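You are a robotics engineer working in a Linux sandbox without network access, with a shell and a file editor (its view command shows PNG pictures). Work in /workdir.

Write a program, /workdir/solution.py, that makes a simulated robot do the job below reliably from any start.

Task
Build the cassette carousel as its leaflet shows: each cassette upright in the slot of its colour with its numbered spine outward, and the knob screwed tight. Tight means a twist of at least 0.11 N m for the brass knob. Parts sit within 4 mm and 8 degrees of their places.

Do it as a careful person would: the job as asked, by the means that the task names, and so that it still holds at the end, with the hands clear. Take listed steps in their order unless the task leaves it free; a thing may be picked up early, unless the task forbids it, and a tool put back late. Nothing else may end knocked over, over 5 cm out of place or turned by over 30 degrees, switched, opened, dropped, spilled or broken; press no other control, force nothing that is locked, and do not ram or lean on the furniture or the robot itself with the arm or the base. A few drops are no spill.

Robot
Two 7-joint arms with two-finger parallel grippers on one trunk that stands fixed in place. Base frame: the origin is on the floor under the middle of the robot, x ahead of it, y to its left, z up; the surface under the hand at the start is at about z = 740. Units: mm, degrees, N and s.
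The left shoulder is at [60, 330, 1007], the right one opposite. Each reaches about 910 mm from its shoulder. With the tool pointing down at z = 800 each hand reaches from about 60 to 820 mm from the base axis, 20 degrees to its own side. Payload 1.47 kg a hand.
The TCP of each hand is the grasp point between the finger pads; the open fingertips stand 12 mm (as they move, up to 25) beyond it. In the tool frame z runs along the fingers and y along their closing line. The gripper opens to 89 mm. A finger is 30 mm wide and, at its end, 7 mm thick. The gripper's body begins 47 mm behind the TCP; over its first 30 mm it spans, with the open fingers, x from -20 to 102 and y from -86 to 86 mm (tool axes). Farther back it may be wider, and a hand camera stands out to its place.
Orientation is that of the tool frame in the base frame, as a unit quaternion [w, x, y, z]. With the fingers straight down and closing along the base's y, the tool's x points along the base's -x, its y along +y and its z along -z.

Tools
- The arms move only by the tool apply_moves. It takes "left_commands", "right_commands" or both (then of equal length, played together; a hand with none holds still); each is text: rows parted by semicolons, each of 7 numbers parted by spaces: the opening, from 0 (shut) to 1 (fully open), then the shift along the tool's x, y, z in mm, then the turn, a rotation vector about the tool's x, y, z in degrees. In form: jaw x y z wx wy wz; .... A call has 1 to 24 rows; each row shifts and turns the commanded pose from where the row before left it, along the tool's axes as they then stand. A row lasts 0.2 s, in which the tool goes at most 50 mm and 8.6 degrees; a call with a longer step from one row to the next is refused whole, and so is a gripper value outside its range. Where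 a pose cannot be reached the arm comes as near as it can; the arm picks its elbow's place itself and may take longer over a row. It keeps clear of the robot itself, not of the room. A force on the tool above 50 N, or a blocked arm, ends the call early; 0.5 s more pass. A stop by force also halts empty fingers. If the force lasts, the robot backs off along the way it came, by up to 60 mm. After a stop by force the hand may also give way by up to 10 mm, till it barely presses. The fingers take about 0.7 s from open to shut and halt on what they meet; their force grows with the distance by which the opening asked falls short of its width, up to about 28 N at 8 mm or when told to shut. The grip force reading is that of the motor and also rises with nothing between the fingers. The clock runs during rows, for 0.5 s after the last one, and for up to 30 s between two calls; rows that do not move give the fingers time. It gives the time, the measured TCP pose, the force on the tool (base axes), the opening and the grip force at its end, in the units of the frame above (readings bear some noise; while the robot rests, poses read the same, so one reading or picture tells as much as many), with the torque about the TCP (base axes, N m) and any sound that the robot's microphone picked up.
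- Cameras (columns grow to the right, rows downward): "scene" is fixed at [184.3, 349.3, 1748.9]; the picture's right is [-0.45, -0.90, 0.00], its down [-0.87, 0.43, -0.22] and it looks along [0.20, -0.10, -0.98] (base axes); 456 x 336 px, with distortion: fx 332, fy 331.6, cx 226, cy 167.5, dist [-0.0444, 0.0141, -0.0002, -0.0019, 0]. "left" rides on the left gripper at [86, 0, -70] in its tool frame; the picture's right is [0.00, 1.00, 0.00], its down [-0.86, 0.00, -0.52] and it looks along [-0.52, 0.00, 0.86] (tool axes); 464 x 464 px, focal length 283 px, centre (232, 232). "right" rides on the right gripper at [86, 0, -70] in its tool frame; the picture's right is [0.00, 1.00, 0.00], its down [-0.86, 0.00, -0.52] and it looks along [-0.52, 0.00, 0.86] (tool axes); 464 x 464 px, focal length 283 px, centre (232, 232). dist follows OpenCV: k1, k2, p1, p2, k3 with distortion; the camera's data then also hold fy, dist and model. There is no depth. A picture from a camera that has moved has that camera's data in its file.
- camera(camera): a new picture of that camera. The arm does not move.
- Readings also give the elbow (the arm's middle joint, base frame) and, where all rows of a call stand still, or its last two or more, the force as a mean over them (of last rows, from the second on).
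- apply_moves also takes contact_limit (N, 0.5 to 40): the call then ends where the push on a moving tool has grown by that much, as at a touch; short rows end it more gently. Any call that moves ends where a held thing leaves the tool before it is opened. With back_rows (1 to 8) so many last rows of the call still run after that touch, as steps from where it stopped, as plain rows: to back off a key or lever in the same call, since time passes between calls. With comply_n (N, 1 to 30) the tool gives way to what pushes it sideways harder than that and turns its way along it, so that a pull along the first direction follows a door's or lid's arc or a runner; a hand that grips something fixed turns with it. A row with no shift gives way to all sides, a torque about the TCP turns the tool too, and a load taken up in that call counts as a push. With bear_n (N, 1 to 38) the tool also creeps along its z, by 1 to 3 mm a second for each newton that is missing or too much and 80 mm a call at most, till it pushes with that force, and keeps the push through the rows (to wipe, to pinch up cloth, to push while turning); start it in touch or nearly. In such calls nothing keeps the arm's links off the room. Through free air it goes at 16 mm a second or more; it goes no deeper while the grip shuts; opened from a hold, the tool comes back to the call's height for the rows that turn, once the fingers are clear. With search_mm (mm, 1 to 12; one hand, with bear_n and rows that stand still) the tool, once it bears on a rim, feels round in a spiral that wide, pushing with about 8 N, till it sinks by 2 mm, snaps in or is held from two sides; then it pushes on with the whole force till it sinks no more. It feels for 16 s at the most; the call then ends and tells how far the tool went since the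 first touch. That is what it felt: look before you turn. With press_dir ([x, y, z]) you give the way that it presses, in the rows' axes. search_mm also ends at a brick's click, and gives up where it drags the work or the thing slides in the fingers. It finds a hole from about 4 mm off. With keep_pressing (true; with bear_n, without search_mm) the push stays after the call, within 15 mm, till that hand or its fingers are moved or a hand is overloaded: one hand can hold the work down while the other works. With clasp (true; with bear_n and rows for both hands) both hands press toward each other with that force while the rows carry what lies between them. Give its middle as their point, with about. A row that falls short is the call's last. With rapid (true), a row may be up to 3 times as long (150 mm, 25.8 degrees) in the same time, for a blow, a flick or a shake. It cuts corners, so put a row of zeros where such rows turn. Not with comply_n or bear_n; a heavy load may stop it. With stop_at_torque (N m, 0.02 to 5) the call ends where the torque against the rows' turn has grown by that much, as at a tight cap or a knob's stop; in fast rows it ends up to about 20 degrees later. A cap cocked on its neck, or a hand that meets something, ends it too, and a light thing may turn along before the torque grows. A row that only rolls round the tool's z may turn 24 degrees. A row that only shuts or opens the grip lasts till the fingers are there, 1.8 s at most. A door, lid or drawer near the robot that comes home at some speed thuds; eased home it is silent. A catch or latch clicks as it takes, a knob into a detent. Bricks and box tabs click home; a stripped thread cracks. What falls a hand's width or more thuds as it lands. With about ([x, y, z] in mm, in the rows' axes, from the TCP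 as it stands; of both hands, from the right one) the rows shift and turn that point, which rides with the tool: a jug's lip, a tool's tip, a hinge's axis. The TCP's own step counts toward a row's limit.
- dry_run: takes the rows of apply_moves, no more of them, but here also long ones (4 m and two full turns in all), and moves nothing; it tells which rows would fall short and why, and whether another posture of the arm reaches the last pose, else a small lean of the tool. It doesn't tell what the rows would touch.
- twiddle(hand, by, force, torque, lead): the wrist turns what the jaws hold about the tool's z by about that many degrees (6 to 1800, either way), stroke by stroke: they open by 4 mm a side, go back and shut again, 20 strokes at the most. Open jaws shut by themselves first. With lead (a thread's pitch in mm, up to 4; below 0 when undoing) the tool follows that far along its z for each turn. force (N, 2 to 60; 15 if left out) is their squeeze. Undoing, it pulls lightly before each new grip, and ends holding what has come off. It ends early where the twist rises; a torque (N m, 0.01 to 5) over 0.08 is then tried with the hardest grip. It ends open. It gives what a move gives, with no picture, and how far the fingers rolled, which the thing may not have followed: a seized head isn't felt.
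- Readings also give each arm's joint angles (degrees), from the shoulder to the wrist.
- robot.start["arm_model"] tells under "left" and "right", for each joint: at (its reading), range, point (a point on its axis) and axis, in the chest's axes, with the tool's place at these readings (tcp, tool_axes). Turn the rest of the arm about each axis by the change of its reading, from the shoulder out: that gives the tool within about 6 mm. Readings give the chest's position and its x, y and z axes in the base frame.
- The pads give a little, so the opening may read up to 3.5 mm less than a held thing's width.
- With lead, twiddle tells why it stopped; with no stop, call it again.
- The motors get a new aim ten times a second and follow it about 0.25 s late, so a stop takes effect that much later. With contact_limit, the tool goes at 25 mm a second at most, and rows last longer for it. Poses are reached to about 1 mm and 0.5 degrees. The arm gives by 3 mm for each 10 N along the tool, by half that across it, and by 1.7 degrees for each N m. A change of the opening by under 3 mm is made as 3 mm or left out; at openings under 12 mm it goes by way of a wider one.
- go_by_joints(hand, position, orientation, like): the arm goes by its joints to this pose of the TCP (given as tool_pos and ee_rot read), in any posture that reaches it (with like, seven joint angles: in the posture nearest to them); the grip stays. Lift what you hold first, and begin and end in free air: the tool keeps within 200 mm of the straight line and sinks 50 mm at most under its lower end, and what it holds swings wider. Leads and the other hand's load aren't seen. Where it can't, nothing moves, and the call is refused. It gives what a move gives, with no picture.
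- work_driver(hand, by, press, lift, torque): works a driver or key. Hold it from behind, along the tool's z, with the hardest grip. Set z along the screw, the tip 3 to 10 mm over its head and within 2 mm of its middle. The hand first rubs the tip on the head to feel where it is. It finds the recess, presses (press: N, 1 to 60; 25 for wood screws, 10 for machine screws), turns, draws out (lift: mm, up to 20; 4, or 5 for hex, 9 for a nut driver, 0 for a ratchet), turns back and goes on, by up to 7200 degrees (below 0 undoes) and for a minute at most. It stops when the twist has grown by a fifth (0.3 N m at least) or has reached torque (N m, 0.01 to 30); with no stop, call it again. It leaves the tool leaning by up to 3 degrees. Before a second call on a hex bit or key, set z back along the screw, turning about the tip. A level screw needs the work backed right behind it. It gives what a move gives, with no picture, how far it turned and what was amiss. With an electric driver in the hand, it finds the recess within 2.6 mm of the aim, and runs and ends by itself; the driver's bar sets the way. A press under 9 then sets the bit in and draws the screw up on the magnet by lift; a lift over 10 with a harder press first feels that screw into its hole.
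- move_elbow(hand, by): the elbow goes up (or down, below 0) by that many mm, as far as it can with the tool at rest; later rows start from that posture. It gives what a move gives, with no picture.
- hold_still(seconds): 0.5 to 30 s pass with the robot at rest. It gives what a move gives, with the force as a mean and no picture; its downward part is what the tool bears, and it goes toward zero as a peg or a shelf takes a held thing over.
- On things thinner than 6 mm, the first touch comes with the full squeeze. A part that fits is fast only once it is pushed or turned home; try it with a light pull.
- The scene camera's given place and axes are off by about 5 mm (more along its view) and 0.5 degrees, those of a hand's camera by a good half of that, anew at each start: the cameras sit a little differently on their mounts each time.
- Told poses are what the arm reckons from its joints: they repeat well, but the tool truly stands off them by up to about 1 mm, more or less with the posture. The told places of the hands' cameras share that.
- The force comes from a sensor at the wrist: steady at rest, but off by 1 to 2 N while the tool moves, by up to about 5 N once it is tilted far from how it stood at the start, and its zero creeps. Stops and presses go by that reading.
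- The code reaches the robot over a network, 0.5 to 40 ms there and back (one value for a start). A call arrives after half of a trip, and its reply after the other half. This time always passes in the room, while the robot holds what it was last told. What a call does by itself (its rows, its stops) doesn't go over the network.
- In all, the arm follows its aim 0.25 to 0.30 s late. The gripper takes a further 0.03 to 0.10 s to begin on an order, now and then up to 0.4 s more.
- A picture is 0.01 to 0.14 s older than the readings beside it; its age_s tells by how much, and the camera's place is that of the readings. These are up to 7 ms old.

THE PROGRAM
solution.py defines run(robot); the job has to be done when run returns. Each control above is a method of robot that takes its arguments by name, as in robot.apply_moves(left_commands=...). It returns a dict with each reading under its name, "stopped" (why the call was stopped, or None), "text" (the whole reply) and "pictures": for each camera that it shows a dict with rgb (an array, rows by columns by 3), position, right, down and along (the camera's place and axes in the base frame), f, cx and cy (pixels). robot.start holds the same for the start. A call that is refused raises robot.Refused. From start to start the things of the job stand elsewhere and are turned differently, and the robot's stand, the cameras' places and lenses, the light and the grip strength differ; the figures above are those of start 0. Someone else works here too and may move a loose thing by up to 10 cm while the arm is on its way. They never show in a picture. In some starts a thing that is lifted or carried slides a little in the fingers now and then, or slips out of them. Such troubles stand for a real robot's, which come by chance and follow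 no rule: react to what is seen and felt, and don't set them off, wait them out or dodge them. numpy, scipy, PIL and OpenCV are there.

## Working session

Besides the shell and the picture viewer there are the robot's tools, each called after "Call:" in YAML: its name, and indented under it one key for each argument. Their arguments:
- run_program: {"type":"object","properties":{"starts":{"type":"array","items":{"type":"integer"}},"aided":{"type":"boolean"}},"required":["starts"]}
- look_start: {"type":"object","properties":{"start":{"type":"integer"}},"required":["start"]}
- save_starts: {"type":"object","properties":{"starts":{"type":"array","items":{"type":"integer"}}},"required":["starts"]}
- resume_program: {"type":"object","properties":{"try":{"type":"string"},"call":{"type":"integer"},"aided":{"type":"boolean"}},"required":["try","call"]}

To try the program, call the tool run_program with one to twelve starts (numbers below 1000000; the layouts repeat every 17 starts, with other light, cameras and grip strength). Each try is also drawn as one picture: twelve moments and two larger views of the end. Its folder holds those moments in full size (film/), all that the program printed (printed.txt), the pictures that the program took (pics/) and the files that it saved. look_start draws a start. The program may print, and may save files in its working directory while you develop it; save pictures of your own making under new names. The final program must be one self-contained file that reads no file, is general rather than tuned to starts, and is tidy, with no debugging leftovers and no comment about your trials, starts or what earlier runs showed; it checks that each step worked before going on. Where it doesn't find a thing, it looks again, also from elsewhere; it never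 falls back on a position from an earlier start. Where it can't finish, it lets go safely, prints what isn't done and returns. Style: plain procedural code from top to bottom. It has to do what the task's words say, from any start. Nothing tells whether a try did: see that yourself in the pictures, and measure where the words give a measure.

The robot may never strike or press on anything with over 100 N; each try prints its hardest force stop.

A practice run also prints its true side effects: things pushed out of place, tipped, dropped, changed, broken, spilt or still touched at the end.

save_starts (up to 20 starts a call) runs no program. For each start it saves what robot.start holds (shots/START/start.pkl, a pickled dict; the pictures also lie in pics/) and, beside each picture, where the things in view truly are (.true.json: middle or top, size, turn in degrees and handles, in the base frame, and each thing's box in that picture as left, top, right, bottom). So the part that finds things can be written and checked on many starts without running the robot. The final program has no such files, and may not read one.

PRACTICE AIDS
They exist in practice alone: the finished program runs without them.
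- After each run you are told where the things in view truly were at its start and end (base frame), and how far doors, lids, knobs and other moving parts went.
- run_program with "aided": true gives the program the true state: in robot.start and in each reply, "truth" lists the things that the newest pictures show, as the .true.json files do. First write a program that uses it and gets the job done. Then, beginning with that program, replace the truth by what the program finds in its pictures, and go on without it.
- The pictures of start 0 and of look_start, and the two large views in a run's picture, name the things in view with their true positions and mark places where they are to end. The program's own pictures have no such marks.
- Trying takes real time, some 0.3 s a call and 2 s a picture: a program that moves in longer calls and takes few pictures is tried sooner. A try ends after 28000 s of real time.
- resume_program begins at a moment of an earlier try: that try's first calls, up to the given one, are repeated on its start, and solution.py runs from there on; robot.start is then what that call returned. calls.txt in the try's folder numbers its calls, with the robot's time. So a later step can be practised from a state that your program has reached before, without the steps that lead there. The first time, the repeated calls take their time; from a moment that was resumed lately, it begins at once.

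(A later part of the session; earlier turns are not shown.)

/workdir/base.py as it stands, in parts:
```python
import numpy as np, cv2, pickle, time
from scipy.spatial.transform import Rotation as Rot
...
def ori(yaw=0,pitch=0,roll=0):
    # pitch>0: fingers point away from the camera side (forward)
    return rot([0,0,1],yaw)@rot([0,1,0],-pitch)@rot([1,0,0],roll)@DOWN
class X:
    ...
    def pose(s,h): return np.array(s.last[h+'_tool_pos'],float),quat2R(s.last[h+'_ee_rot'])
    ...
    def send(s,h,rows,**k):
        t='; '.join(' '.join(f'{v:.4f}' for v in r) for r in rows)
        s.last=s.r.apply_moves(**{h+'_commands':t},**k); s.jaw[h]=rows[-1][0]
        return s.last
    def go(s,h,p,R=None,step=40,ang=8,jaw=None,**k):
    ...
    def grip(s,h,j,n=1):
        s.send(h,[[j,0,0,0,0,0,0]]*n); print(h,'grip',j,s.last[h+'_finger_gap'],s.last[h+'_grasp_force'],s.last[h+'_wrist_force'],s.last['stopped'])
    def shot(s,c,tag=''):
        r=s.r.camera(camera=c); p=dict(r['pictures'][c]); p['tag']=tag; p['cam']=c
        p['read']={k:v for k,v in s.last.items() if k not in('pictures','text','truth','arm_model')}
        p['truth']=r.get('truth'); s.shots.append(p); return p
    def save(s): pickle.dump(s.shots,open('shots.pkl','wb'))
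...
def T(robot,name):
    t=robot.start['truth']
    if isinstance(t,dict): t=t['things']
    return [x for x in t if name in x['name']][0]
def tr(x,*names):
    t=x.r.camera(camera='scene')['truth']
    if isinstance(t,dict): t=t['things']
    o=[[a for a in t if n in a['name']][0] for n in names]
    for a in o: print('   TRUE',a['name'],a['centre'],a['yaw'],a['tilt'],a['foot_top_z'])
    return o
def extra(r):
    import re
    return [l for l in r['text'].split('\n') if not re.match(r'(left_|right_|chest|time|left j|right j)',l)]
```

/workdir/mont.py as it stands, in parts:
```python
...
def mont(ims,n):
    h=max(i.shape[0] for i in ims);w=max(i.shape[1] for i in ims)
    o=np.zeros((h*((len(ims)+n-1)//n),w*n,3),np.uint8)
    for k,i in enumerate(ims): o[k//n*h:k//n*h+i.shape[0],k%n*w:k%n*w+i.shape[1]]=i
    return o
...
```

```bash
cd /workdir; cat > ba.py <<'E'
# offline hand-eye from natural features
import pickle,numpy as np,cv2,sys
from scipy.spatial.transform import Rotation as Rot
from scipy.optimize import least_squares
def camR(s): 
    M=np.array([s['right'],s['down'],s['along']]).T; u,_,v=np.linalg.svd(M); return u@v
def corr(s,q):
    R=camR(s); return s['position']+R@q[:3], R@Rot.from_rotvec(np.radians(q[3:])).as_matrix()
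def handeye(S):
    sift=cv2.SIFT_create(contrastThreshold=.015); K=[]
    for s in S:
        g=cv2.resize(cv2.cvtColor(s['rgb'],cv2.COLOR_RGB2GRAY),None,fx=2,fy=2,interpolation=cv2.INTER_CUBIC)
        k,d=sift.detectAndCompute(g,None); K.append(((np.array([a.pt for a in k])+.25)/2,d))
    M=[]
    ray=lambda s,u:np.c_[(u[:,0]-s['cx'])/s['f'],(u[:,1]-s['cy'])/s['f'],np.ones(len(u))]
    for i in range(len(S)):
        for j in range(i):
            m=[(a.queryIdx,a.trainIdx) for a,b in cv2.BFMatcher().knnMatch(K[i][1],K[j][1],2) if a.distance<.7*b.distance]
            if not m: continue
            m=np.array(m);u=K[i][0][m[:,0]];v=K[j][0][m[:,1]];ok=np.linalg.norm(u-v,axis=1)>3
            if ok.sum()>3: M.append([i,j,ray(S[i],u[ok]),ray(S[j],v[ok])])
    def res(q,cat=True):
        C=[corr(s,q) for s in S];o=[]
        for i,j,a,b in M:
            t=C[j][0]-C[i][0];A=a@C[i][1].T;B=b@C[j][1].T;n1=np.cross(t,A);n2=np.cross(t,B)
            o.append(283*np.sum(n1*B,1)/np.sqrt(np.sum((n1@C[j][1])[:,:2]**2,1)+np.sum((n2@C[i][1])[:,:2]**2,1)))
        return np.r_[np.concatenate(o),q[:3]/10,q[3:]] if cat else o
    for m,r in zip(M,res(np.zeros(6),0)): m[2]=m[2][abs(r)<8];m[3]=m[3][abs(r)<8]
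    r=least_squares(res,np.zeros(6),loss='cauchy',f_scale=1); r=least_squares(res,r.x,loss='cauchy',f_scale=.4)
    print(len(r.fun),np.median(abs(r.fun)),r.x.round(2),(np.sqrt(np.diag(np.linalg.inv(r.jac.T@r.jac)))*.4).round(2))
    return r.x
def fix(s,q):
    s=dict(s);p,R=corr(s,q);s['position']=p;s['right'],s['down'],s['along']=R.T;return s
def warp(s,P,g=.7):
    d=P-s['position']; z=d@s['along']
    im=cv2.remap(s['rgb'],(s['cx']+s['f']*(d@s['right'])/z-.5).astype('f4'),(s['cy']+s['f']*(d@s['down'])/z-.5).astype('f4'),cv2.INTER_CUBIC)
    return (255*(im/255.)**g).astype('u1')
if __name__=='__main__':
    L=lambda r:pickle.load(open(f'runs/{r}/shots.pkl','rb'))
    a=L('004_start7'); ql=handeye([s for s in a if s['cam']=='left']); qr=handeye([s for s in a if s['cam']=='right']+L('003_start7'))
    b=L('006_start7')
    A=[fix(s,ql if s['cam']=='left' else qr) for s in a+b]; pickle.dump(A,open('s7.pkl','wb'))
    from mont import mont
    cv2.imwrite('v/m.png',mont([cv2.resize(A[i]['rgb'][y:y+230,x:x+330][::-1,::-1],None,fx=2.4,fy=2.4,interpolation=cv2.INTER_CUBIC) for i,x,y in((19,130,0),(20,130,80),(1,70,90),(2,70,90))],2)[:,:,::-1])
E
python3 ba.py
```

```text
3393 0.22496635616491914 [-0.04 -2.09  5.37  0.29  0.1   0.18] [3.41 0.21 0.11 0.03 0.02 0.01]
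8286 0.24123980426984495 [31.29  3.   -6.64  0.   -0.    0.06] [2.58 0.8  0.31 0.01 0.01 0.  ]
```

View /workdir/v/m.png

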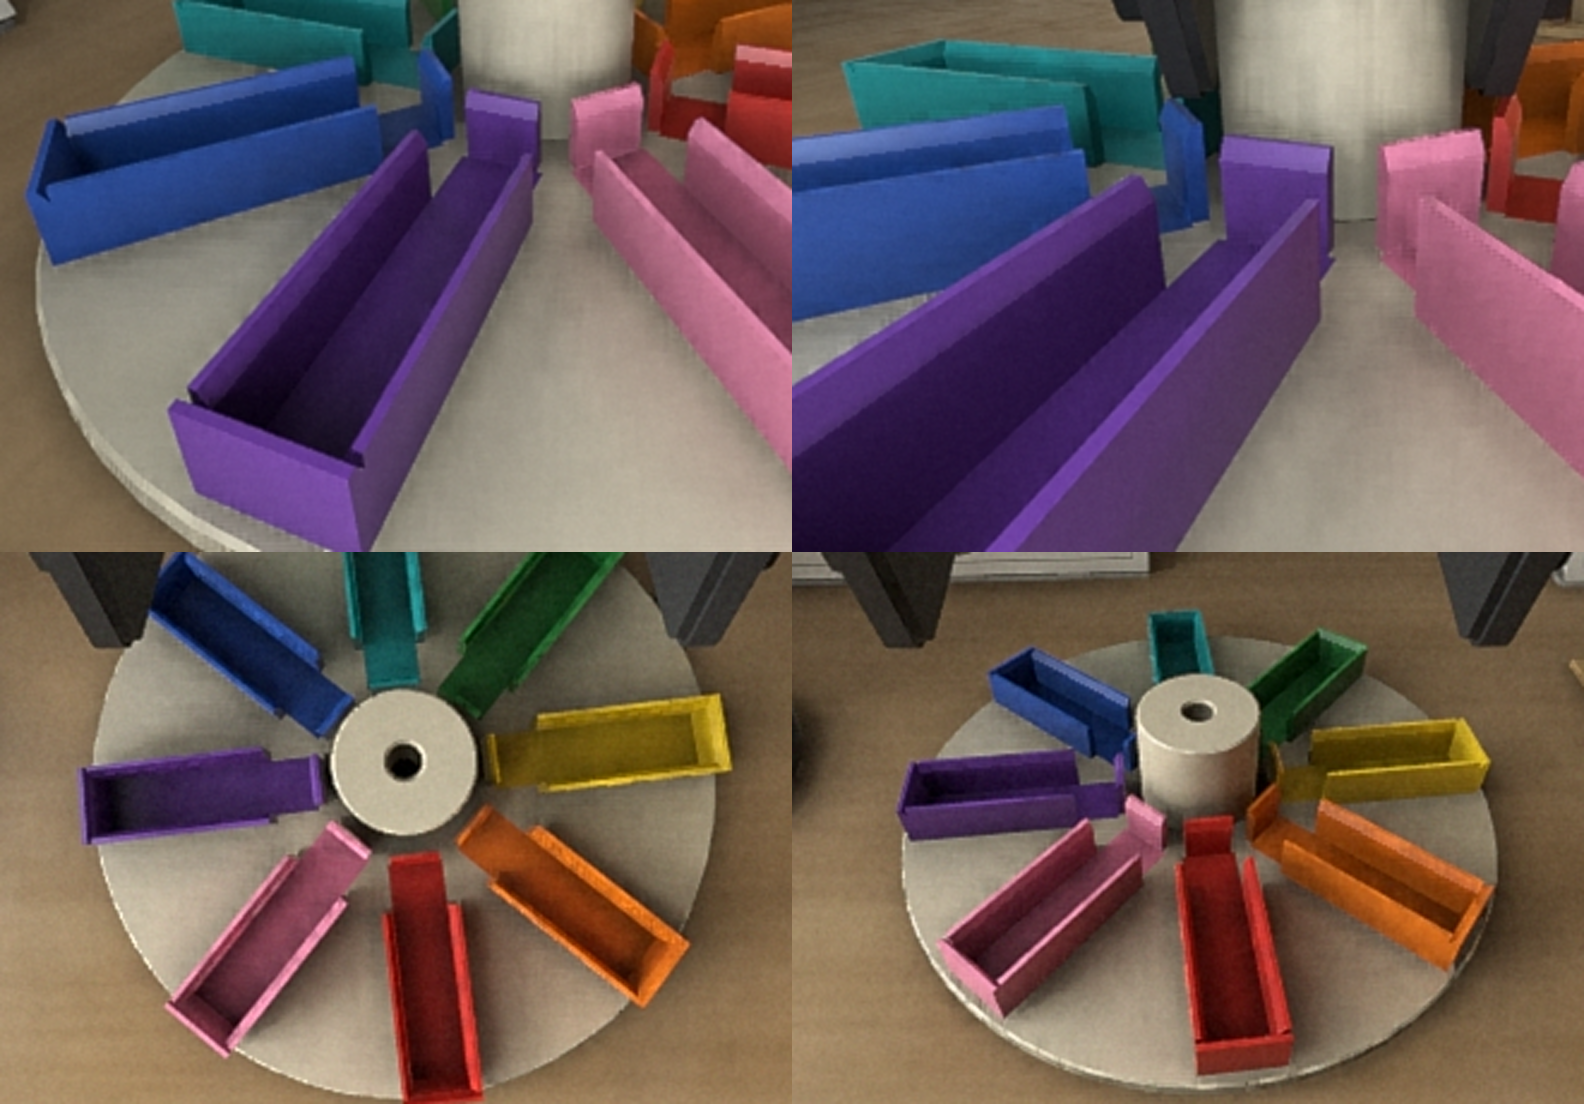

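```bash
cd /workdir; cat >> base.py <<'E'
def seen(x,h,n):
    t=x.shot(h,n)['truth']
    if isinstance(t,dict): t=t['things']
    return np.array([a for a in t if n in a['name']][0]['centre'])
E
cat > e8.py <<'E'
def run(robot):
    x=X(robot); h='left'
    C=lambda n: np.array(T(robot,n)['centre'])
    x.go('right',[400,-300,1050])
    def st(tag):
        r=x.last; print(tag,r['left_tool_pos'],r['left_wrist_force'],r['left_finger_gap'],(r['stopped'] or '')[:50],extra(r))
    f=C('foot')
    for n,zg,yaw in(('column',822,-45),('crown',773,-70),('platter',793,-70),('bearing',765.5,-45)):
        R=ori(yaw,0); b=C(n)
        x.go(h,[b[0],b[1],1010],R,jaw=.7)
        x.go(h,[b[0],b[1],zg+60],R); b=seen(x,h,n)
        x.go(h,[b[0],b[1],zg+50],R)
        x.go(h,[b[0],b[1],zg],R,step=15,contact_limit=5); x.grip(h,0)
        top=zg+922-740
        x.go(h,[b[0],b[1],top+25],R,step=20); st(n)
        if x.last['left_finger_gap']<10: continue
        x.go(h,[f[0],f[1],top+25],R); c=seen(x,h,n); print(c); p=x.pose(h)[0]
        q=p+f-c; q[2]=top+5; x.go(h,q,R); q[2]=top-30
        x.go(h,q,R,step=5,contact_limit=3)
        for k in range(10):
            F=np.array(x.last['left_wrist_force'])
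            if F[2]>11 or x.pose(h)[0][2]<top-45: break
            d=np.array([F[0]*.1,F[1]*.1,-np.clip((13-F[2])*.3,0,4)])
            x.send(h,[[0,*(R.T@d),0,0,0]]); st(round(top-x.pose(h)[0][2],1))
        if n=='bearing': break
        p=x.pose(h)[0]; x.go(h,[p[0],p[1],top+25],R,step=10)
        x.go(h,[b[0],b[1],top+25],R); x.go(h,[b[0],b[1],zg+10],R); x.go(h,[b[0],b[1],zg-10],R,step=5,contact_limit=3); x.grip(h,.7)
        x.go(h,[b[0],b[1],1010],R)
    x.save()
E
cat base.py e8.py > solution.py; cat > pr.sh <<'E'
#!/bin/bash
for d in "$@"; do echo == $d; grep -v -E '^(left|right) go.*\] $' runs/$d/printed.txt | cut -c1-200; done
E
chmod +x pr.sh; sed -i 's/^import numpy as np, cv2, pickle, time$/import numpy as np, cv2, pickle, time, builtins\n_log=[]\ndef print(*a):\n    _log.append(" ".join(map(str,a))); open("log.txt","w").write("\\n".join(_log)+"\\n")/' base.py; sed -i 's/printed.txt/log.txt/' pr.sh; cat base.py e8.py > solution.py
```

```text
(no output)
```

Call:
run_program:
  starts: [24,0]
  aided: true

```text
start 24: the program ran to its end; ended at 97 s after 69 calls; force stops 0; side effects: carousel bearing is still touched; picture: runs/016_start24/film.png
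truly, at the start (base frame, mm): carousel foot middle [485.0, 109.0, 831.0], turned -112.0 degrees; brass bearing middle [280.0, 338.0, 745.0], turned -163.0 degrees; carousel platter middle [476.0, -118.0, 763.0], turned -84.0 degrees; red cassette case middle [502.0, 348.0, 798.0], turned -90.0 degrees; orange cassette case middle [398.0, 302.0, 798.0], turned -90.0 degrees; yellow cassette case middle [502.0, 256.0, 798.0], turned -90.0 degrees; green cassette case middle [398.0, 394.0, 798.0], turned -90.0 degrees; teal cassette case middle [398.0, 256.0, 798.0], turned -90.0 degrees; blue cassette case middle [502.0, 302.0, 798.0], turned -90.0 degrees; purple cassette case middle [398.0, 348.0, 798.0], turned -90.0 degrees; pink cassette case middle [502.0, 394.0, 798.0], turned -90.0 degrees; carousel column middle [237.0, 180.0, 776.0], turned -180.0 degrees; carousel crown middle [282.0, -78.0, 750.0], turned -36.0 degrees; brass knob middle [322.0, 208.0, 755.0], turned -115.0 degrees; carousel leaflet middle [740.0, 124.0, 873.0], turned -88.0 degrees
truly, at the end (base frame, mm): carousel foot middle [485.0, 109.0, 831.0], turned -112.0 degrees; brass bearing middle [485.0, 109.0, 911.0], turned -163.0 degrees; carousel platter middle [476.0, -119.0, 763.0], turned -84.0 degrees; red cassette case middle [502.0, 348.0, 798.0], turned -90.0 degrees; yellow cassette case middle [502.0, 256.0, 798.0], turned -90.0 degrees; green cassette case middle [398.0, 394.0, 798.0], turned -90.0 degrees; blue cassette case middle [502.0, 302.0, 798.0], turned -90.0 degrees; purple cassette case middle [398.0, 348.0, 798.0], turned -90.0 degrees; pink cassette case middle [502.0, 394.0, 798.0], turned -90.0 degrees; carousel column middle [303.0, 234.0, 753.0], turned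 144.0 degrees; carousel crown middle [282.0, -79.0, 750.0], turned -36.0 degrees; brass knob middle [323.0, 208.0, 755.0], turned -115.0 degrees; paper panel middle [423.0, -350.0, 811.0], turned -90.0 degrees; lantern post middle [305.0, -317.0, 828.0], turned -90.0 degrees; paper panel middle [467.0, -350.0, 811.0], turned -90.0 degrees; lantern post middle [305.0, -369.0, 828.0], turned 90.0 degrees

start 0: the program ran to its end; ended at 115 s after 81 calls; force stops 0; side effects: carousel bearing is still touched; picture: runs/016_start0/film.png
truly, at the start (base frame, mm): carousel foot middle [453.0, 192.0, 831.0], turned -90.0 degrees; brass bearing middle [307.0, 283.0, 745.0], turned -145.0 degrees; carousel platter middle [448.0, -33.0, 763.0], turned -97.0 degrees; red cassette case middle [502.0, 448.0, 798.0], turned -90.0 degrees; orange cassette case middle [398.0, 402.0, 798.0], turned -90.0 degrees; yellow cassette case middle [502.0, 356.0, 798.0], turned -90.0 degrees; green cassette case middle [398.0, 494.0, 798.0], turned -90.0 degrees; teal cassette case middle [398.0, 356.0, 798.0], turned -90.0 degrees; blue cassette case middle [502.0, 402.0, 798.0], turned -90.0 degrees; purple cassette case middle [398.0, 448.0, 798.0], turned -90.0 degrees; pink cassette case middle [502.0, 494.0, 798.0], turned -90.0 degrees; carousel column middle [275.0, 416.0, 776.0], turned -122.0 degrees; carousel crown middle [261.0, 157.0, 750.0], turned -84.0 degrees; brass knob middle [344.0, 167.0, 755.0], turned 77.0 degrees; carousel leaflet middle [704.0, 145.0, 873.0], turned -94.0 degrees; paper panel middle [467.0, -250.0, 811.0], turned -90.0 degrees
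truly, at the end (base frame, mm): carousel foot middle [453.0, 192.0, 831.0], turned -90.0 degrees; brass bearing middle [454.0, 192.0, 909.0], turned -146.0 degrees; carousel platter middle [448.0, -33.0, 763.0], turned -97.0 degrees; red cassette case middle [502.0, 448.0, 798.0], turned -90.0 degrees; orange cassette case middle [398.0, 402.0, 798.0], turned -90.0 degrees; yellow cassette case middle [502.0, 356.0, 798.0], turned -90.0 degrees; green cassette case middle [398.0, 494.0, 798.0], turned -90.0 degrees; teal cassette case middle [398.0, 356.0, 798.0], turned -90.0 degrees; blue cassette case middle [502.0, 402.0, 798.0], turned -90.0 degrees; purple cassette case middle [398.0, 448.0, 798.0], turned -90.0 degrees; pink cassette case middle [502.0, 494.0, 798.0], turned -90.0 degrees; carousel column middle [275.0, 415.0, 776.0], turned -119.0 degrees; carousel crown middle [261.0, 158.0, 750.0], turned -84.0 degrees; brass knob middle [344.0, 167.0, 755.0], turned 77.0 degrees; paper panel middle [423.0, -250.0, 811.0], turned -90.0 degrees; lantern post middle [305.0, -321.0, 828.0], turned 0.0 degrees
```

```bash
cd /workdir; ./pr.sh 016_start24 016_start0
```

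```text
== 016_start24
left grip 0 27.5 27.4 [0.0, 0.0, 0.0] None
left go [ 237.  180. 1029.] err [ -0.6   0.  -73.8] 0.37 F [0.0, 0.0, 0.2] gap 0.0 J [0, -60, 31, 157, 27, 80, 147] stopped in row 8 (left hand): the held thing left the tool; the comman
column [236.4, 180.0, 955.2] [0.0, 0.0, 0.2] 0.0 stopped in row 8 (left hand): the held thing left  ['stopped in row 8 (left hand): the held thing left the tool; the commanded pose is now the measured
left grip 0 38.4 27.9 [0.1, 0.0, 0.2] None
crown [282.5, -77.7, 980.7] [-0.1, -0.2, -0.4] 38.4  []
[484. 109. 957.]
34.0 [485.0, 109.4, 921.0] [0.1, 0.0, -0.3] 38.4  []
38.4 [485.2, 109.5, 916.6] [0.1, 0.0, -0.2] 38.4  []
41.6 [485.3, 109.2, 913.4] [-0.1, -0.1, -0.3] 38.4  []
46.2 [485.2, 109.2, 908.8] [0.1, -0.2, -0.3] 38.4  []
left go [282. -78. 763.] err [ 0.2 -0.7 10.4] 0.23 F [-0.1, 0.1, 0.4] gap 38.4 J [-62, -32, 123, 127, 42, 41, 141] stopped in row 4 (left hand): the force on the tool changed by as much
left grip 0.7 62.4 0.1 [0.0, -0.1, -0.1] None
left grip 0 42.0 27.6 [-0.1, 0.0, -0.1] None
platter [474.3, -119.2, 999.6] [0.2, -0.1, -3.5] 42.0  []
[485. 110. 970.]
left go [485.1 108.9 945. ] err [ 0.  -0.1 15.9] 0.32 F [0.2, 0.0, -3.3] gap 42.0 J [-73, -16, 95, 114, 18, 64, 123] stopped in row 6 (left hand): the force on the tool changed by as much
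17.4 [485.4, 108.9, 957.6] [0.3, 0.1, -3.3] 42.0  []
21.4 [485.1, 109.0, 953.6] [0.3, 0.1, -3.2] 42.0  []
25.6 [484.8, 108.8, 949.4] [0.4, 0.2, -3.2] 42.0  []
29.8 [484.8, 109.0, 945.2] [0.4, -0.1, -3.2] 42.0  []
34.0 [484.8, 109.1, 941.0] [0.3, 1.7, -3.0] 42.0  []
37.5 [485.0, 109.1, 937.5] [-0.4, 3.1, -2.3] 42.0  []
41.6 [485.1, 109.2, 933.4] [-2.6, 2.6, -1.7] 42.0  []
45.7 [484.9, 109.3, 929.3] [-0.5, 0.7, -3.4] 42.0  []
left go [ 476. -118.  783.] err [ 0.4 -0.5  9.9] 0.23 F [0.1, 0.2, -2.3] gap 42.0 J [-94, -53, 128, 88, 46, 61, 131] stopped in row 4 (left hand): the force on the tool changed by as much
left grip 0.7 62.4 0.0 [0.2, 0.0, 0.1] None
left grip 0 41.7 27.8 [0.3, 0.3, 0.3] None
bearing [279.2, 338.3, 973.4] [0.4, 0.2, -1.0] 41.7  []
[485. 110. 952.]
left go [484.9 108.7 917.5] err [ 0.5  0.6 15.2] 0.33 F [1.0, -0.7, -0.2] gap 41.7 J [-34, 7, 63, 118, -8, 58, 168] stopped in row 6 (left hand): the force on the tool changed by as much
14.9 [485.5, 109.2, 932.6] [-2.4, 1.5, 6.8] 41.7  []
15.6 [485.5, 109.5, 931.9] [-3.7, 2.2, 9.8] 41.7  []
16.3 [485.3, 109.4, 931.2] [-1.9, 1.7, 9.0] 41.7  []
16.3 [485.3, 109.4, 931.2] [-3.3, 2.6, 12.5] 41.7  []
== 016_start0
left grip 0 26.8 27.9 [0.2, 0.2, 0.3] None
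column [274.8, 415.8, 1029.0] [0.2, 0.0, -0.6] 26.8  []
[454. 192. 983.]
35.3 [453.3, 191.8, 968.7] [0.8, 0.9, -0.8] 26.8  []
38.3 [453.7, 192.1, 965.7] [0.1, 0.5, -0.6] 26.8  []
42.4 [454.0, 191.8, 961.6] [0.0, 0.6, -0.4] 26.8  []
46.8 [453.8, 191.9, 957.2] [0.2, 0.1, -0.3] 26.8  []
left go [275. 416. 812.] err [ 0.  -0.4  9.8] 0.34 F [-0.4, -0.1, 0.6] gap 26.8 J [-30, -36, 11, 174, 10, 41, 106] stopped in row 4 (left hand): the force on the tool changed by as much
left grip 0.7 62.0 0.1 [0.1, -0.1, -0.3] None
left grip 0 40.0 27.7 [0.3, 0.0, -0.3] None
crown [261.4, 157.5, 979.6] [0.2, 0.8, -0.4] 40.0  []
[452. 192. 957.]
34.3 [452.8, 191.4, 920.7] [1.4, 0.2, 0.2] 40.0  []
37.4 [452.9, 191.3, 917.6] [0.6, 0.6, -0.7] 40.0  []
42.1 [452.8, 191.3, 912.9] [0.0, 0.0, -0.5] 40.0  []
45.7 [453.1, 191.2, 909.3] [0.0, 0.4, -0.6] 40.0  []
left go [261. 157. 763.] err [0.1 0.2 8.9] 0.4 F [-0.1, 0.3, -0.7] gap 40.0 J [-11, -23, 63, 167, 43, 30, 120] stopped in row 4 (left hand): the force on the tool changed by as much
left grip 0.7 61.6 0.0 [-0.1, 0.2, -0.1] None
left grip 0 41.2 27.2 [-0.1, 0.4, -0.2] None
platter [448.3, -33.0, 1001.0] [0.1, -0.1, -3.7] 41.2  []
[453. 192. 969.]
34.0 [453.1, 191.9, 941.0] [0.2, -0.5, -3.5] 41.2  []
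37.7 [453.5, 191.9, 937.3] [0.1, 0.0, -3.3] 41.2  []
41.8 [453.2, 191.8, 933.2] [0.6, 0.1, -3.3] 41.2  []
46.2 [453.2, 191.8, 928.8] [0.2, 0.4, -3.5] 41.2  []
left go [448. -33. 783.] err [-0.3  0.2 10.3] 0.11 F [0.1, 0.0, -2.6] gap 41.2 J [10, 30, 34, 113, -24, 44, 170] stopped in row 5 (left hand): the force on the tool changed by as much
left grip 0.7 62.0 0.0 [0.4, 0.0, -0.3] None
left grip 0 41.2 27.7 [0.4, 0.4, -0.4] None
bearing [307.2, 283.0, 973.0] [0.1, 0.5, -1.5] 41.2  []
[451. 192. 954.]
left go [453.7 192.7 917.5] err [ 0.3 -1.2 12.6] 0.12 F [2.7, -0.2, -6.4] gap 41.2 J [-12, -8, 30, 131, 5, 56, 150] stopped in row 7 (left hand): the force on the tool changed by as much
17.4 [454.0, 191.5, 930.1] [-2.4, -0.9, 0.4] 41.2  []
17.5 [454.0, 191.5, 930.0] [-5.9, 0.2, 8.5] 41.2  []
18.2 [453.8, 191.7, 929.3] [-4.0, 0.9, 8.5] 41.2  []
19.2 [453.9, 191.8, 928.3] [-4.6, 1.0, 10.0] 41.2  []
19.2 [453.8, 191.8, 928.3] [-2.6, 0.3, 10.5] 41.2  []
19.3 [453.8, 191.8, 928.2] [-3.9, 0.7, 12.5] 41.2  []
```

```bash
cd /workdir; cat > e9.py <<'E'
def run(robot):
    x=X(robot); h='left'; x.jaw[h]=.2
    def st(tag):
        r=x.last; print(tag,r['left_tool_pos'],r['left_wrist_force'],r['left_torque'],r['left_finger_gap'],(r['stopped'] or '')[:50],extra(r))
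    f=np.array([485,109,0.])
    x.go(h,[485,109,1000])
    R=ori(-60,42); off=R@np.array([14,0,24.5])
    x.go(h,f+[0,0,1000]-off,R)
    x.go(h,f+[0,0,865]-off,R,step=10,contact_limit=5); st('above')
    last=0
    for k in range(30):
        F=np.array(x.last['left_wrist_force'])
        if F[2]>36: break
        d=np.array([F[0]*.1,F[1]*.1,-(10 if (x.pose(h)[0]+off)[2]>780 else 2)])
        x.send(h,[[.2,*(R.T@d),0,0,0]]); st(np.round(x.pose(h)[0]+off,1))
    x.shot(h)
    x.go(h,x.pose(h)[0]+[0,0,30],R);x.go(h,x.pose(h)[0]+[0,0,200],R); tr(x,'bearing','foot')
    p=seen(x,h,'platter')
    R=ori(-65,35); off=R@np.array([3,0,15])
    x.go(h,[p[0],p[1],1000],R,jaw=.62)
    g=np.array([p[0],p[1],782])-off
    x.go(h,g+[0,0,40],R); p=seen(x,h,'platter');g=np.array([p[0],p[1],782])-off
    x.go(h,g+[0,0,30],R)
    x.go(h,g,R,step=10,contact_limit=5)
    x.grip(h,0); x.shot(h,'held platter'); st('held')
    x.go(h,g+[0,0,205],R,step=20); tr(x,'platter'); st('lifted')
    d=f-p; d[2]=0
    x.go(h,g+d+[0,0,205],R); c=tr(x,'platter')[0]['centre']; d[:2]+=(f-c)[:2]
    x.go(h,g+d+[0,0,190],R)
    x.go(h,g+d+[0,0,150],R,step=5,contact_limit=5); st('thread')
    for k in range(25):
        F=np.array(x.last['left_wrist_force'])
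        if F[2]>3: break
        d=np.array([F[0]*.1,F[1]*.1,-(12 if (x.pose(h)[0]-g)[2]>45 else 2)])
        x.send(h,[[0,*(R.T@d),0,0,0]]); st(np.round(x.pose(h)[0]-g,1))
    x.grip(h,.62); st('rel'); tr(x,'platter','foot')
    x.go(h,x.pose(h)[0]+[0,0,200],R); x.shot(h)
    x.save()
E
cat base.py e9.py > solution.py
```

```text
(no output)
```

Call:
resume_program:
  try: "runs/015_start24"
  call: 70
  aided: true

```text
start 24: the program ran to its end; ended at 120 s after 65 calls; force stops 0; side effects: none; picture: runs/017_start24/film.png
truly, at the start (base frame, mm): carousel foot middle [485.0, 109.0, 831.0], turned -112.0 degrees; brass bearing middle [280.0, 338.0, 745.0], turned -163.0 degrees; carousel platter middle [476.0, -118.0, 763.0], turned -84.0 degrees; red cassette case middle [502.0, 348.0, 798.0], turned -90.0 degrees; orange cassette case middle [398.0, 302.0, 798.0], turned -90.0 degrees; yellow cassette case middle [502.0, 256.0, 798.0], turned -90.0 degrees; green cassette case middle [398.0, 394.0, 798.0], turned -90.0 degrees; teal cassette case middle [398.0, 256.0, 798.0], turned -90.0 degrees; blue cassette case middle [502.0, 302.0, 798.0], turned -90.0 degrees; purple cassette case middle [398.0, 348.0, 798.0], turned -90.0 degrees; pink cassette case middle [502.0, 394.0, 798.0], turned -90.0 degrees; carousel column middle [237.0, 180.0, 776.0], turned -180.0 degrees; carousel crown middle [282.0, -78.0, 750.0], turned -36.0 degrees; brass knob middle [322.0, 208.0, 755.0], turned -115.0 degrees; carousel leaflet middle [740.0, 124.0, 873.0], turned -88.0 degrees
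truly, at the end (base frame, mm): carousel foot middle [484.0, 110.0, 831.0], turned -112.0 degrees; carousel platter middle [484.0, 109.0, 795.0], turned -83.0 degrees; red cassette case middle [502.0, 348.0, 798.0], turned -90.0 degrees; green cassette case middle [398.0, 394.0, 798.0], turned -90.0 degrees; teal cassette case middle [398.0, 256.0, 798.0], turned -90.0 degrees; pink cassette case middle [502.0, 394.0, 798.0], turned -90.0 degrees; carousel column middle [237.0, 180.0, 776.0], turned -180.0 degrees; carousel crown middle [282.0, -78.0, 750.0], turned -36.0 degrees; brass knob middle [322.0, 208.0, 755.0], turned -115.0 degrees; paper panel middle [423.0, -350.0, 811.0], turned -90.0 degrees; lantern post middle [305.0, -317.0, 828.0], turned -90.0 degrees; paper panel middle [467.0, -350.0, 811.0], turned -90.0 degrees; lantern post middle [305.0, -369.0, 828.0], turned 90.0 degrees; paper panel middle [503.0, -350.0, 811.0], turned -90.0 degrees; lantern post middle [305.0, -421.0, 828.0], turned 0.0 degrees; paper panel middle [543.0, -350.0, 811.0], turned -90.0 degrees
```

```bash
cd /workdir; ./pr.sh 017_start24
```

```text
== 017_start24
above [481.2, 114.0, 892.0] [-0.7, -0.1, -0.2] [0.0, -0.09, 0.08] 17.2  []
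[484.4 108.8 858.5] [481.4, 114.0, 886.1] [-3.7, 1.1, 7.8] [-0.01, -0.05, 0.12] 17.2  []
[484.7 108.9 858.1] [481.7, 114.1, 885.7] [-10.3, 2.7, 27.8] [-0.08, 0.06, 0.08] 18.4  []
[486.7 108.4 848.7] [483.7, 113.6, 876.3] [-5.4, 1.8, 27.3] [-0.14, 0.0, 0.09] 18.0  []
[487.3 108.5 841. ] [484.3, 113.7, 868.6] [-3.6, 0.4, 30.4] [-0.22, -0.03, 0.1] 18.4  []
[487.2 108.  830.9] [484.2, 113.2, 858.5] [-1.0, -1.0, 27.4] [-0.22, -0.14, 0.13] 18.4  []
[487.4 107.6 820.3] [484.4, 112.8, 847.9] [-0.1, -0.9, 28.1] [-0.22, -0.14, 0.1] 18.4  []
[487.9 107.8 810.3] [484.9, 113.0, 837.9] [0.1, -0.5, 28.2] [-0.22, -0.15, 0.1] 18.4  []
[487.9 107.7 800.5] [484.9, 112.9, 828.1] [-0.3, -0.6, 29.1] [-0.23, -0.14, 0.15] 18.4  []
[487.9 107.5 790.7] [484.9, 112.7, 818.3] [-0.8, 0.8, 30.8] [-0.21, -0.14, 0.13] 18.9  []
[487.  106.6 779.5] [484.0, 111.8, 807.1] [-2.8, 0.5, 28.9] [-0.16, -0.16, 0.16] 18.9  []
[487.6 106.6 778.8] [484.6, 111.8, 806.4] [-1.4, -0.5, 27.4] [0.01, 0.22, 0.0] 18.4  []
[487.2 106.1 776.6] [484.2, 111.3, 804.2] [-3.7, 0.1, 33.5] [-0.25, -0.04, 0.09] 17.7  []
[487.3 106.3 775.8] [484.3, 111.5, 803.4] [-0.3, -1.7, 32.0] [-0.33, -0.24, 0.14] 15.1  []
[487.6 105.9 773.4] [484.6, 111.1, 801.0] [-3.2, -2.6, 30.3] [-0.13, 0.58, -0.12] 17.2  []
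[487.4 105.9 773.5] [484.4, 111.1, 801.1] [-2.0, 0.0, 1.6] [-0.01, -0.12, 0.11] 18.4 stopped in row 1 (left hand): the held thing left  ['stopped in row 1 (left hand): the held thing left the tool; th
[488.  106.  773.4] [485.0, 111.2, 801.0] [-2.9, 0.7, 7.0] [-0.02, -0.12, 0.1] 18.4  []
[488.1 106.  773.3] [485.1, 111.2, 800.9] [-4.5, 1.3, 10.3] [-0.04, -0.05, 0.1] 18.9  []
[488.  106.1 773.3] [485.0, 111.3, 800.9] [-4.6, 1.5, 14.2] [-0.06, -0.06, 0.1] 18.9  []
[488.5 106.2 773.3] [485.5, 111.4, 800.9] [-12.5, 4.3, 24.9] [-0.12, 0.38, -0.17] 14.5  []
[488.8 106.1 772.8] [485.8, 111.3, 800.4] [-4.3, 2.0, 21.6] [-0.11, -0.06, 0.06] 18.4  []
[488.7 106.2 772.8] [485.7, 111.4, 800.4] [-4.1, 2.0, 25.5] [-0.15, -0.04, 0.07] 18.4  []
[488.6 105.8 772.6] [485.6, 111.0, 800.2] [-5.5, 3.0, 30.3] [-0.17, 0.01, 0.08] 18.4  []
[487.8 105.2 772.6] [484.8, 110.4, 800.2] [-7.3, 2.9, 35.0] [-0.15, -0.01, -0.06] 13.6  []
[487.8 105.1 771.8] [484.8, 110.3, 799.4] [-7.6, 2.5, 38.3] [-0.23, 0.11, 0.05] 15.6  []
left go [484.8 110.3 829.4] err [ -4.3   1.8 -17.6] 1.67 F [-1.0, -0.2, -0.2] gap 17.7 J [-11, 11, 36, 139, 99, 16, 48] stopped in row 1 (left hand): the held thing left the tool; the comman
   TRUE brass bearing [484.0, 110.0, 766.0] -157.0 2 [760.0, 772.0]
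   TRUE carousel foot [484.0, 110.0, 831.0] -112.0 0 [740.0, 922.0]
left grip 0 42.0 28.1 [-1.0, -0.4, 0.0] None
held [472.8, -111.8, 796.5] [-1.0, -0.4, 0.0] [0.11, -0.33, 0.09] 42.0  []
   TRUE carousel platter [476.0, -119.0, 967.0] -83.0 0 [944.0, 990.0]
lifted [472.9, -112.9, 1000.8] [-0.6, -0.2, -3.2] [0.06, -0.07, 0.07] 42.0  []
   TRUE carousel platter [486.0, 109.0, 968.0] -84.0 0 [945.0, 992.0]
thread [481.4, 115.2, 946.0] [-1.1, 0.4, -2.9] [0.1, -0.05, 0.07] 42.0  []
[  8.2 227.9 137.9] [481.6, 115.5, 933.9] [-1.1, 0.5, -2.9] [0.1, -0.05, 0.08] 42.0  []
[  8.1 227.9 124.8] [481.5, 115.5, 920.8] [-1.1, 1.1, -3.7] [0.02, -0.13, 0.08] 42.0  []
[  7.7 228.  114.2] [481.1, 115.6, 910.2] [1.5, 1.3, -2.5] [0.06, -0.13, 0.08] 42.0  []
[  8.2 227.6 101.4] [481.6, 115.2, 897.4] [-1.7, 3.0, -4.0] [0.09, -0.03, 0.06] 42.0  []
[  8.3 228.   90.8] [481.7, 115.6, 886.8] [-0.7, 0.8, -3.4] [0.06, -0.06, 0.07] 42.0  []
[  8.1 228.   78.6] [481.5, 115.6, 874.6] [-1.0, 1.0, -2.8] [0.05, -0.05, 0.06] 42.0  []
[  7.9 227.8  66. ] [481.3, 115.4, 862.0] [-0.4, 2.0, -3.7] [0.1, -0.05, 0.07] 42.0  []
[  8.1 227.9  54. ] [481.5, 115.5, 850.0] [-0.7, 0.6, -3.0] [0.07, -0.06, 0.08] 42.0  []
[  7.8 227.9  41.8] [481.2, 115.5, 837.8] [0.1, 0.0, -3.1] [0.06, -0.02, 0.03] 42.0  []
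[  8.1 227.9  39.7] [481.5, 115.5, 835.7] [-0.9, 0.3, -3.3] [0.07, -0.07, 0.08] 42.0  []
[  7.6 227.9  38.2] [481.0, 115.5, 834.2] [0.8, -0.4, -2.8] [0.07, -0.15, 0.09] 42.0  []
[  8.  228.   35.8] [481.4, 115.6, 831.8] [0.0, 0.1, -3.3] [0.08, -0.11, 0.09] 42.0  []
[  8.  228.   33.9] [481.4, 115.6, 829.9] [-0.3, 0.4, -3.5] [0.05, -0.07, 0.08] 42.0  []
[  8.  227.9  32.4] [481.4, 115.5, 828.4] [-0.5, 0.3, -2.6] [0.07, -0.04, 0.07] 42.0  []
[  7.9 227.9  32.2] [481.3, 115.5, 828.2] [0.0, -0.3, 2.7] [0.09, 0.0, 0.07] 42.0  []
[  8.  227.9  32.1] [481.4, 115.5, 828.1] [-3.0, 0.9, 6.0] [0.07, -0.01, 0.08] 42.0  []
left grip 0.62 55.6 0.1 [-0.7, -0.3, 0.1] None
rel [481.3, 115.5, 828.2] [-0.7, -0.3, 0.1] [0.04, -0.08, 0.07] 55.6  []
   TRUE carousel platter [484.0, 109.0, 795.0] -83.0 1 [770.0, 819.0]
   TRUE carousel foot [484.0, 110.0, 831.0] -112.0 0 [740.0, 922.0]
```

```bash
cd /workdir; tail -2 runs/017_start24/calls.txt; cat > e10.py <<'E'
def run(robot):
    x=X(robot); h='left'; x.jaw[h]=.6
    def st(tag):
        r=x.last; print(tag,r['left_tool_pos'],r['left_wrist_force'],r['left_torque'],r['left_finger_gap'],(r['stopped'] or '')[:50],extra(r))
    f=np.array([484.3,109.5,0.])
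    def stack(n,b,zg,yaw,zend):
        R=ori(yaw,0)
        x.go(h,[b[0],b[1],1010],R,jaw=.7)
        x.go(h,[b[0],b[1],zg+60],R); b=seen(x,h,n)
        x.go(h,[b[0],b[1],zg+50],R)
        x.go(h,[b[0],b[1],zg],R,step=15,contact_limit=5); x.grip(h,0); x.shot(h,'held '+n)
        top=zg+922-740
        x.go(h,[b[0],b[1],top+25],R); st(n)
        x.go(h,[f[0],f[1],top+25],R); c=seen(x,h,n); print(c); p=x.pose(h)[0]
        q=p+f-c; q[2]=top+5; x.go(h,q,R);x.shot(h,'over '+n); q[2]=zg+zend-740-5
        x.go(h,q,R,step=5,contact_limit=5); st(n+' down')
        return R
    R=stack('column',[237,180],815,-45,818); x.grip(h,.6); x.go(h,[f[0],f[1],1050],R)
    def cassette(n,b,az,turn):
        R=ori(-180,0)
        x.go(h,[b[0],b[1],1010],R,jaw=.4)
        x.go(h,[b[0],b[1],900],R); b=seen(x,h,n)
        x.go(h,[b[0],b[1],890],R)
        x.go(h,[b[0],b[1],850],R,step=15,contact_limit=5); x.grip(h,0); x.shot(h,'held '+n)
        x.go(h,[b[0],b[1],880],R,step=10); st('lift')
        x.go(h,[b[0],b[1],1060],R); st('lift')
        t=f+64*np.array([np.cos(np.radians(az)),np.sin(np.radians(az)),0])
        R=ori(az,0)
        x.go(h,t+[0,0,1060],R)
        x.go(h,t+[0,0,915],R); c=tr(x,n)[0]['centre']; x.shot(h,'over '+n)
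        t[:2]+=(t-c)[:2]
        x.go(h,t+[0,0,912],R)
        x.go(h,t+[0,0,870],R,step=5,contact_limit=6); st('in'); tr(x,n,'platter')
        off=R.T@(f-x.pose(h)[0]); off[2]=0
        x.send(h,[[0,0,0,0,0,0,-turn/9]]*9,about=[float(v) for v in off]); st('turned'); tr(x,n,'platter','foot')
        x.grip(h,.4); x.go(h,x.pose(h)[0]+[0,0,160]); x.shot(h,'after');tr(x,n,'platter')
    cassette('green',[398,394],-38,-45)
    cassette('yellow',[502,256],-128,-45)
    R=stack('crown',[282,-78],770,-70,890); x.grip(h,.6); x.go(h,[f[0],f[1],1050],R); tr(x,'crown')
    R=stack('knob',[322,208],775,-90,905)
    x.save()
E
cat base.py e10.py > solution.py
```

```text
134 120.1 s apply_moves
135 120.1 s camera
```

Call:
resume_program:
  try: "runs/017_start24"
  call: 135
  aided: true

```text
start 24: the program ran to its end; ended at 222 s after 88 calls; force stops 0; side effects: carousel knob is still touched; picture: runs/018_start24/film.png
truly, at the start (base frame, mm): carousel foot middle [485.0, 109.0, 831.0], turned -112.0 degrees; brass bearing middle [280.0, 338.0, 745.0], turned -163.0 degrees; carousel platter middle [476.0, -118.0, 763.0], turned -84.0 degrees; red cassette case middle [502.0, 348.0, 798.0], turned -90.0 degrees; orange cassette case middle [398.0, 302.0, 798.0], turned -90.0 degrees; yellow cassette case middle [502.0, 256.0, 798.0], turned -90.0 degrees; green cassette case middle [398.0, 394.0, 798.0], turned -90.0 degrees; teal cassette case middle [398.0, 256.0, 798.0], turned -90.0 degrees; blue cassette case middle [502.0, 302.0, 798.0], turned -90.0 degrees; purple cassette case middle [398.0, 348.0, 798.0], turned -90.0 degrees; pink cassette case middle [502.0, 394.0, 798.0], turned -90.0 degrees; carousel column middle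 [237.0, 180.0, 776.0], turned -180.0 degrees; carousel crown middle [282.0, -78.0, 750.0], turned -36.0 degrees; brass knob middle [322.0, 208.0, 755.0], turned -115.0 degrees; carousel leaflet middle [740.0, 124.0, 873.0], turned -88.0 degrees
truly, at the end (base frame, mm): carousel foot middle [484.0, 110.0, 831.0], turned -112.0 degrees; carousel platter middle [484.0, 110.0, 794.0], turned -129.0 degrees; red cassette case middle [502.0, 348.0, 798.0], turned -90.0 degrees; orange cassette case middle [398.0, 302.0, 798.0], turned -90.0 degrees; yellow cassette case middle [417.0, 102.0, 831.0], turned -84.0 degrees; green cassette case middle [490.0, 44.0, 831.0], turned 5.0 degrees; blue cassette case middle [502.0, 302.0, 798.0], turned -90.0 degrees; purple cassette case middle [398.0, 348.0, 798.0], turned -90.0 degrees; pink cassette case middle [502.0, 394.0, 798.0], turned -90.0 degrees; carousel crown middle [484.0, 109.0, 899.0], turned -36.0 degrees; brass knob middle [484.0, 110.0, 933.0], turned -115.0 degrees; paper panel middle [423.0, -350.0, 811.0], turned -90.0 degrees; lantern post middle [305.0, -317.0, 828.0], turned -90.0 degrees; paper panel middle [467.0, -350.0, 811.0], turned -90.0 degrees; lantern post middle [305.0, -369.0, 828.0], turned 90.0 degrees; paper panel middle [503.0, -350.0, 811.0], turned -90.0 degrees
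```

```bash
cd /workdir; ./pr.sh 018_start24
```

```text
== 018_start24
left grip 0 27.5 27.8 [0.3, 0.0, 0.3] None
column [237.5, 180.4, 1021.8] [0.4, 0.0, -0.1] [0.0, 0.05, 0.01] 27.5  []
[483. 110. 983.]
left go [485.1 108.9 888. ] err [ 0.2 -0.1  4.9] 0.35 F [-0.1, 0.7, 0.1] gap 27.5 J [-10, 9, 39, 121, -7, 52, 167] stopped in row 23 (left hand): the force on the tool changed by as muc
column down [485.3, 108.8, 892.9] [-0.1, 0.7, 0.1] [-0.03, 0.03, 0.02] 27.5 stopped in row 23 (left hand): the force on the to ["stopped in row 23 (left hand): the force on the tool changed by as much
left grip 0.6 53.6 0.0 [0.3, 0.3, 0.0] None
left grip 0 16.8 28.3 [0.4, 0.1, 0.0] None
lift [398.8, 394.3, 880.2] [0.2, 0.2, -0.8] [-0.02, 0.04, 0.0] 16.8  []
lift [398.0, 393.7, 1060.3] [0.3, 0.2, -1.0] [-0.02, 0.06, 0.0] 16.8  []
   TRUE green cassette case [535.0, 69.0, 863.0] 52.0 0 [809.0, 918.0]
left go [534.5  71.2 870. ] err [ 1.1 -0.1 13. ] 0.51 F [0.6, 0.1, 0.3] gap 16.8 J [11, 19, 18, 107, -7, 54, 176] stopped in row 9 (left hand): the force on the tool changed by as much
in [535.6, 71.1, 883.0] [0.6, 0.1, 0.3] [0.04, 0.14, 0.01] 16.8 stopped in row 9 (left hand): the force on the too ["stopped in row 9 (left hand): the force on the tool changed by as much as was asked
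   TRUE green cassette case [536.0, 70.0, 831.0] 52.0 0 [777.0, 886.0]
   TRUE carousel platter [484.0, 109.0, 794.0] -83.0 1 [769.0, 820.0]
turned [492.8, 46.7, 883.2] [0.8, -0.4, -0.1] [0.04, 0.09, 0.0] 16.8  []
   TRUE green cassette case [493.0, 45.0, 832.0] 7.0 0 [777.0, 886.0]
   TRUE carousel platter [484.0, 109.0, 794.0] -127.0 1 [770.0, 819.0]
   TRUE carousel foot [484.0, 110.0, 831.0] -112.0 0 [740.0, 922.0]
left grip 0.4 36.0 0.0 [0.7, -0.1, 0.0] None
   TRUE green cassette case [493.0, 44.0, 831.0] 7.0 1 [776.0, 886.0]
   TRUE carousel platter [484.0, 109.0, 794.0] -127.0 1 [770.0, 819.0]
left grip 0 16.8 28.0 [0.8, -0.1, 0.2] None
lift [501.7, 255.6, 880.0] [0.4, 0.0, -0.8] [0.01, 0.07, 0.0] 16.8  []
lift [502.4, 255.9, 1059.7] [0.5, 0.0, -0.9] [0.0, 0.07, 0.0] 16.8  []
   TRUE yellow cassette case [444.0, 59.0, 864.0] -38.0 0 [809.0, 919.0]
left go [445.8  59.1 870. ] err [ 0.7 -0.  29. ] 0.42 F [0.2, 0.2, 0.3] gap 16.8 J [8, 5, 27, 122, -3, 52, 89] stopped in row 4 (left hand): the force on the tool changed by as much
in [446.5, 59.1, 899.0] [0.2, 0.2, 0.3] [-0.03, 0.07, 0.02] 16.8 stopped in row 4 (left hand): the force on the too ["stopped in row 4 (left hand): the force on the tool changed by as much as was aske
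   TRUE yellow cassette case [446.0, 59.0, 847.0] -38.0 1 [793.0, 902.0]
   TRUE carousel platter [484.0, 109.0, 794.0] -127.0 1 [769.0, 819.0]
turned [422.1, 100.8, 899.2] [0.5, 0.0, -0.7] [0.02, 0.07, 0.01] 16.8  []
   TRUE yellow cassette case [421.0, 101.0, 848.0] -83.0 0 [793.0, 902.0]
   TRUE carousel platter [484.0, 110.0, 794.0] -129.0 1 [769.0, 819.0]
   TRUE carousel foot [484.0, 110.0, 831.0] -112.0 0 [740.0, 922.0]
left grip 0.4 36.0 0.0 [0.5, -0.1, 0.0] None
   TRUE yellow cassette case [417.0, 102.0, 831.0] -84.0 1 [777.0, 886.0]
   TRUE carousel platter [484.0, 110.0, 794.0] -129.0 1 [770.0, 819.0]
left grip 0 38.4 27.6 [0.3, 0.1, 0.1] None
crown [281.7, -78.3, 976.1] [0.4, 0.1, -0.4] [-0.01, 0.05, 0.0] 38.4  []
[486. 108. 957.]
left go [484.5 109.6 915. ] err [-0.1 -0.3  4.9] 0.12 F [0.4, 0.3, 0.4] gap 38.4 J [31, 4, -4, 119, 0, 56, 137] stopped in row 9 (left hand): the force on the tool changed by as much
crown down [484.4, 109.3, 919.9] [0.4, 0.3, 0.4] [0.01, 0.07, 0.01] 38.4 stopped in row 9 (left hand): the force on the too ["stopped in row 9 (left hand): the force on the tool changed by as much as 
left grip 0.6 53.2 0.0 [0.5, 0.2, -0.1] None
   TRUE carousel crown [484.0, 109.0, 899.0] -36.0 0 [889.0, 910.0]
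left grip 0 31.6 27.8 [0.6, 0.0, -0.1] None
knob [320.5, 207.8, 981.5] [0.8, 0.1, -1.3] [-0.02, 0.12, 0.0] 31.6  []
[485. 108. 964.]
left go [484.3 110.6 935. ] err [ 0.   0.  16.4] 0.36 F [0.6, 0.0, 0.0] gap 31.6 J [32, 2, -5, 117, 0, 60, 117] stopped in row 4 (left hand): the force on the tool changed by as much
knob down [484.3, 110.6, 951.4] [0.6, 0.0, 0.0] [0.0, 0.11, 0.01] 31.6 stopped in row 4 (left hand): the force on the too ["stopped in row 4 (left hand): the force on the tool changed by as much as wa
```

```bash
cd /workdir; tail -1 runs/018_start24/calls.txt; cat > e11.py <<'E'
def run(robot):
    x=X(robot); h='left'; x.jaw[h]=0
    def st(tag):
        r=x.last; print(tag,r['left_tool_pos'],r['left_wrist_force'],r['left_torque'],r['left_finger_gap'],r['left_joint angles'][6],r['time'],(r['stopped'] or ''),extra(r))
    x.shot(h,'knob on')
    for k in range(4):
        x.last=robot.twiddle(hand=h,by=1080,force=15,torque=.2,lead=1.25); st('tw'); tr(x,'knob','foot','platter','crown')
        x.shot(h)
        if 'twist' in x.last['text'] and k>1: break
    x.jaw[h]=.6
    x.go(h,x.pose(h)[0]+[0,0,100]);x.shot(h)
    x.save()
E
cat base.py e11.py > solution.py
```

```text
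223 221.8 s apply_moves
```

Call:
resume_program:
  try: "runs/018_start24"
  call: 223
  aided: true

```text
start 24: the program crashed; ended at 287 s after 3 calls; force stops 0; side effects: none; picture: runs/019_start24/film.png
truly, at the start (base frame, mm): carousel foot middle [485.0, 109.0, 831.0], turned -112.0 degrees; brass bearing middle [280.0, 338.0, 745.0], turned -163.0 degrees; carousel platter middle [476.0, -118.0, 763.0], turned -84.0 degrees; red cassette case middle [502.0, 348.0, 798.0], turned -90.0 degrees; orange cassette case middle [398.0, 302.0, 798.0], turned -90.0 degrees; yellow cassette case middle [502.0, 256.0, 798.0], turned -90.0 degrees; green cassette case middle [398.0, 394.0, 798.0], turned -90.0 degrees; teal cassette case middle [398.0, 256.0, 798.0], turned -90.0 degrees; blue cassette case middle [502.0, 302.0, 798.0], turned -90.0 degrees; purple cassette case middle [398.0, 348.0, 798.0], turned -90.0 degrees; pink cassette case middle [502.0, 394.0, 798.0], turned -90.0 degrees; carousel column middle [237.0, 180.0, 776.0], turned -180.0 degrees; carousel crown middle [282.0, -78.0, 750.0], turned -36.0 degrees; brass knob middle [322.0, 208.0, 755.0], turned -115.0 degrees; carousel leaflet middle [740.0, 124.0, 873.0], turned -88.0 degrees
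truly, at the end (base frame, mm): carousel platter middle [484.0, 109.0, 794.0], turned -137.0 degrees; red cassette case middle [502.0, 348.0, 798.0], turned -90.0 degrees; orange cassette case middle [398.0, 302.0, 798.0], turned -90.0 degrees; yellow cassette case middle [419.0, 160.0, 801.0], turned -172.0 degrees; green cassette case middle [480.0, 43.0, 832.0], turned -2.0 degrees; blue cassette case middle [502.0, 302.0, 798.0], turned -90.0 degrees; purple cassette case middle [398.0, 348.0, 798.0], turned -90.0 degrees; pink cassette case middle [502.0, 394.0, 798.0], turned -90.0 degrees; carousel crown middle [484.0, 109.0, 899.0], turned -36.0 degrees; brass knob middle [484.0, 109.0, 929.0], turned -116.0 degrees; paper panel middle [423.0, -350.0, 811.0], turned -90.0 degrees; lantern post middle [305.0, -317.0, 828.0], turned -90.0 degrees; paper panel middle [467.0, -350.0, 811.0], turned -90.0 degrees; lantern post middle [305.0, -369.0, 828.0], turned 90.0 degrees; paper panel middle [503.0, -350.0, 811.0], turned -90.0 degrees; lantern post middle [305.0, -421.0, 828.0], turned 0.0 degrees
Traceback (most recent call last):
  File "solution.py", line 77, in run
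    x.last=robot.twiddle(hand=h,by=1080,force=15,torque=.2,lead=1.25); st('tw'); tr(x,'knob','foot','platter','crown')
                                                                                 ~~^^^^^^^^^^^^^^^^^^^^^^^^^^^^^^^^^^^
  File "solution.py", line 61, in tr
    o=[[a for a in t if n in a['name']][0] for n in names]
       ~~~~~~~~~~~~~~~~~~~~~~~~~~~~~~~~^^^
IndexError: list index out of range
```

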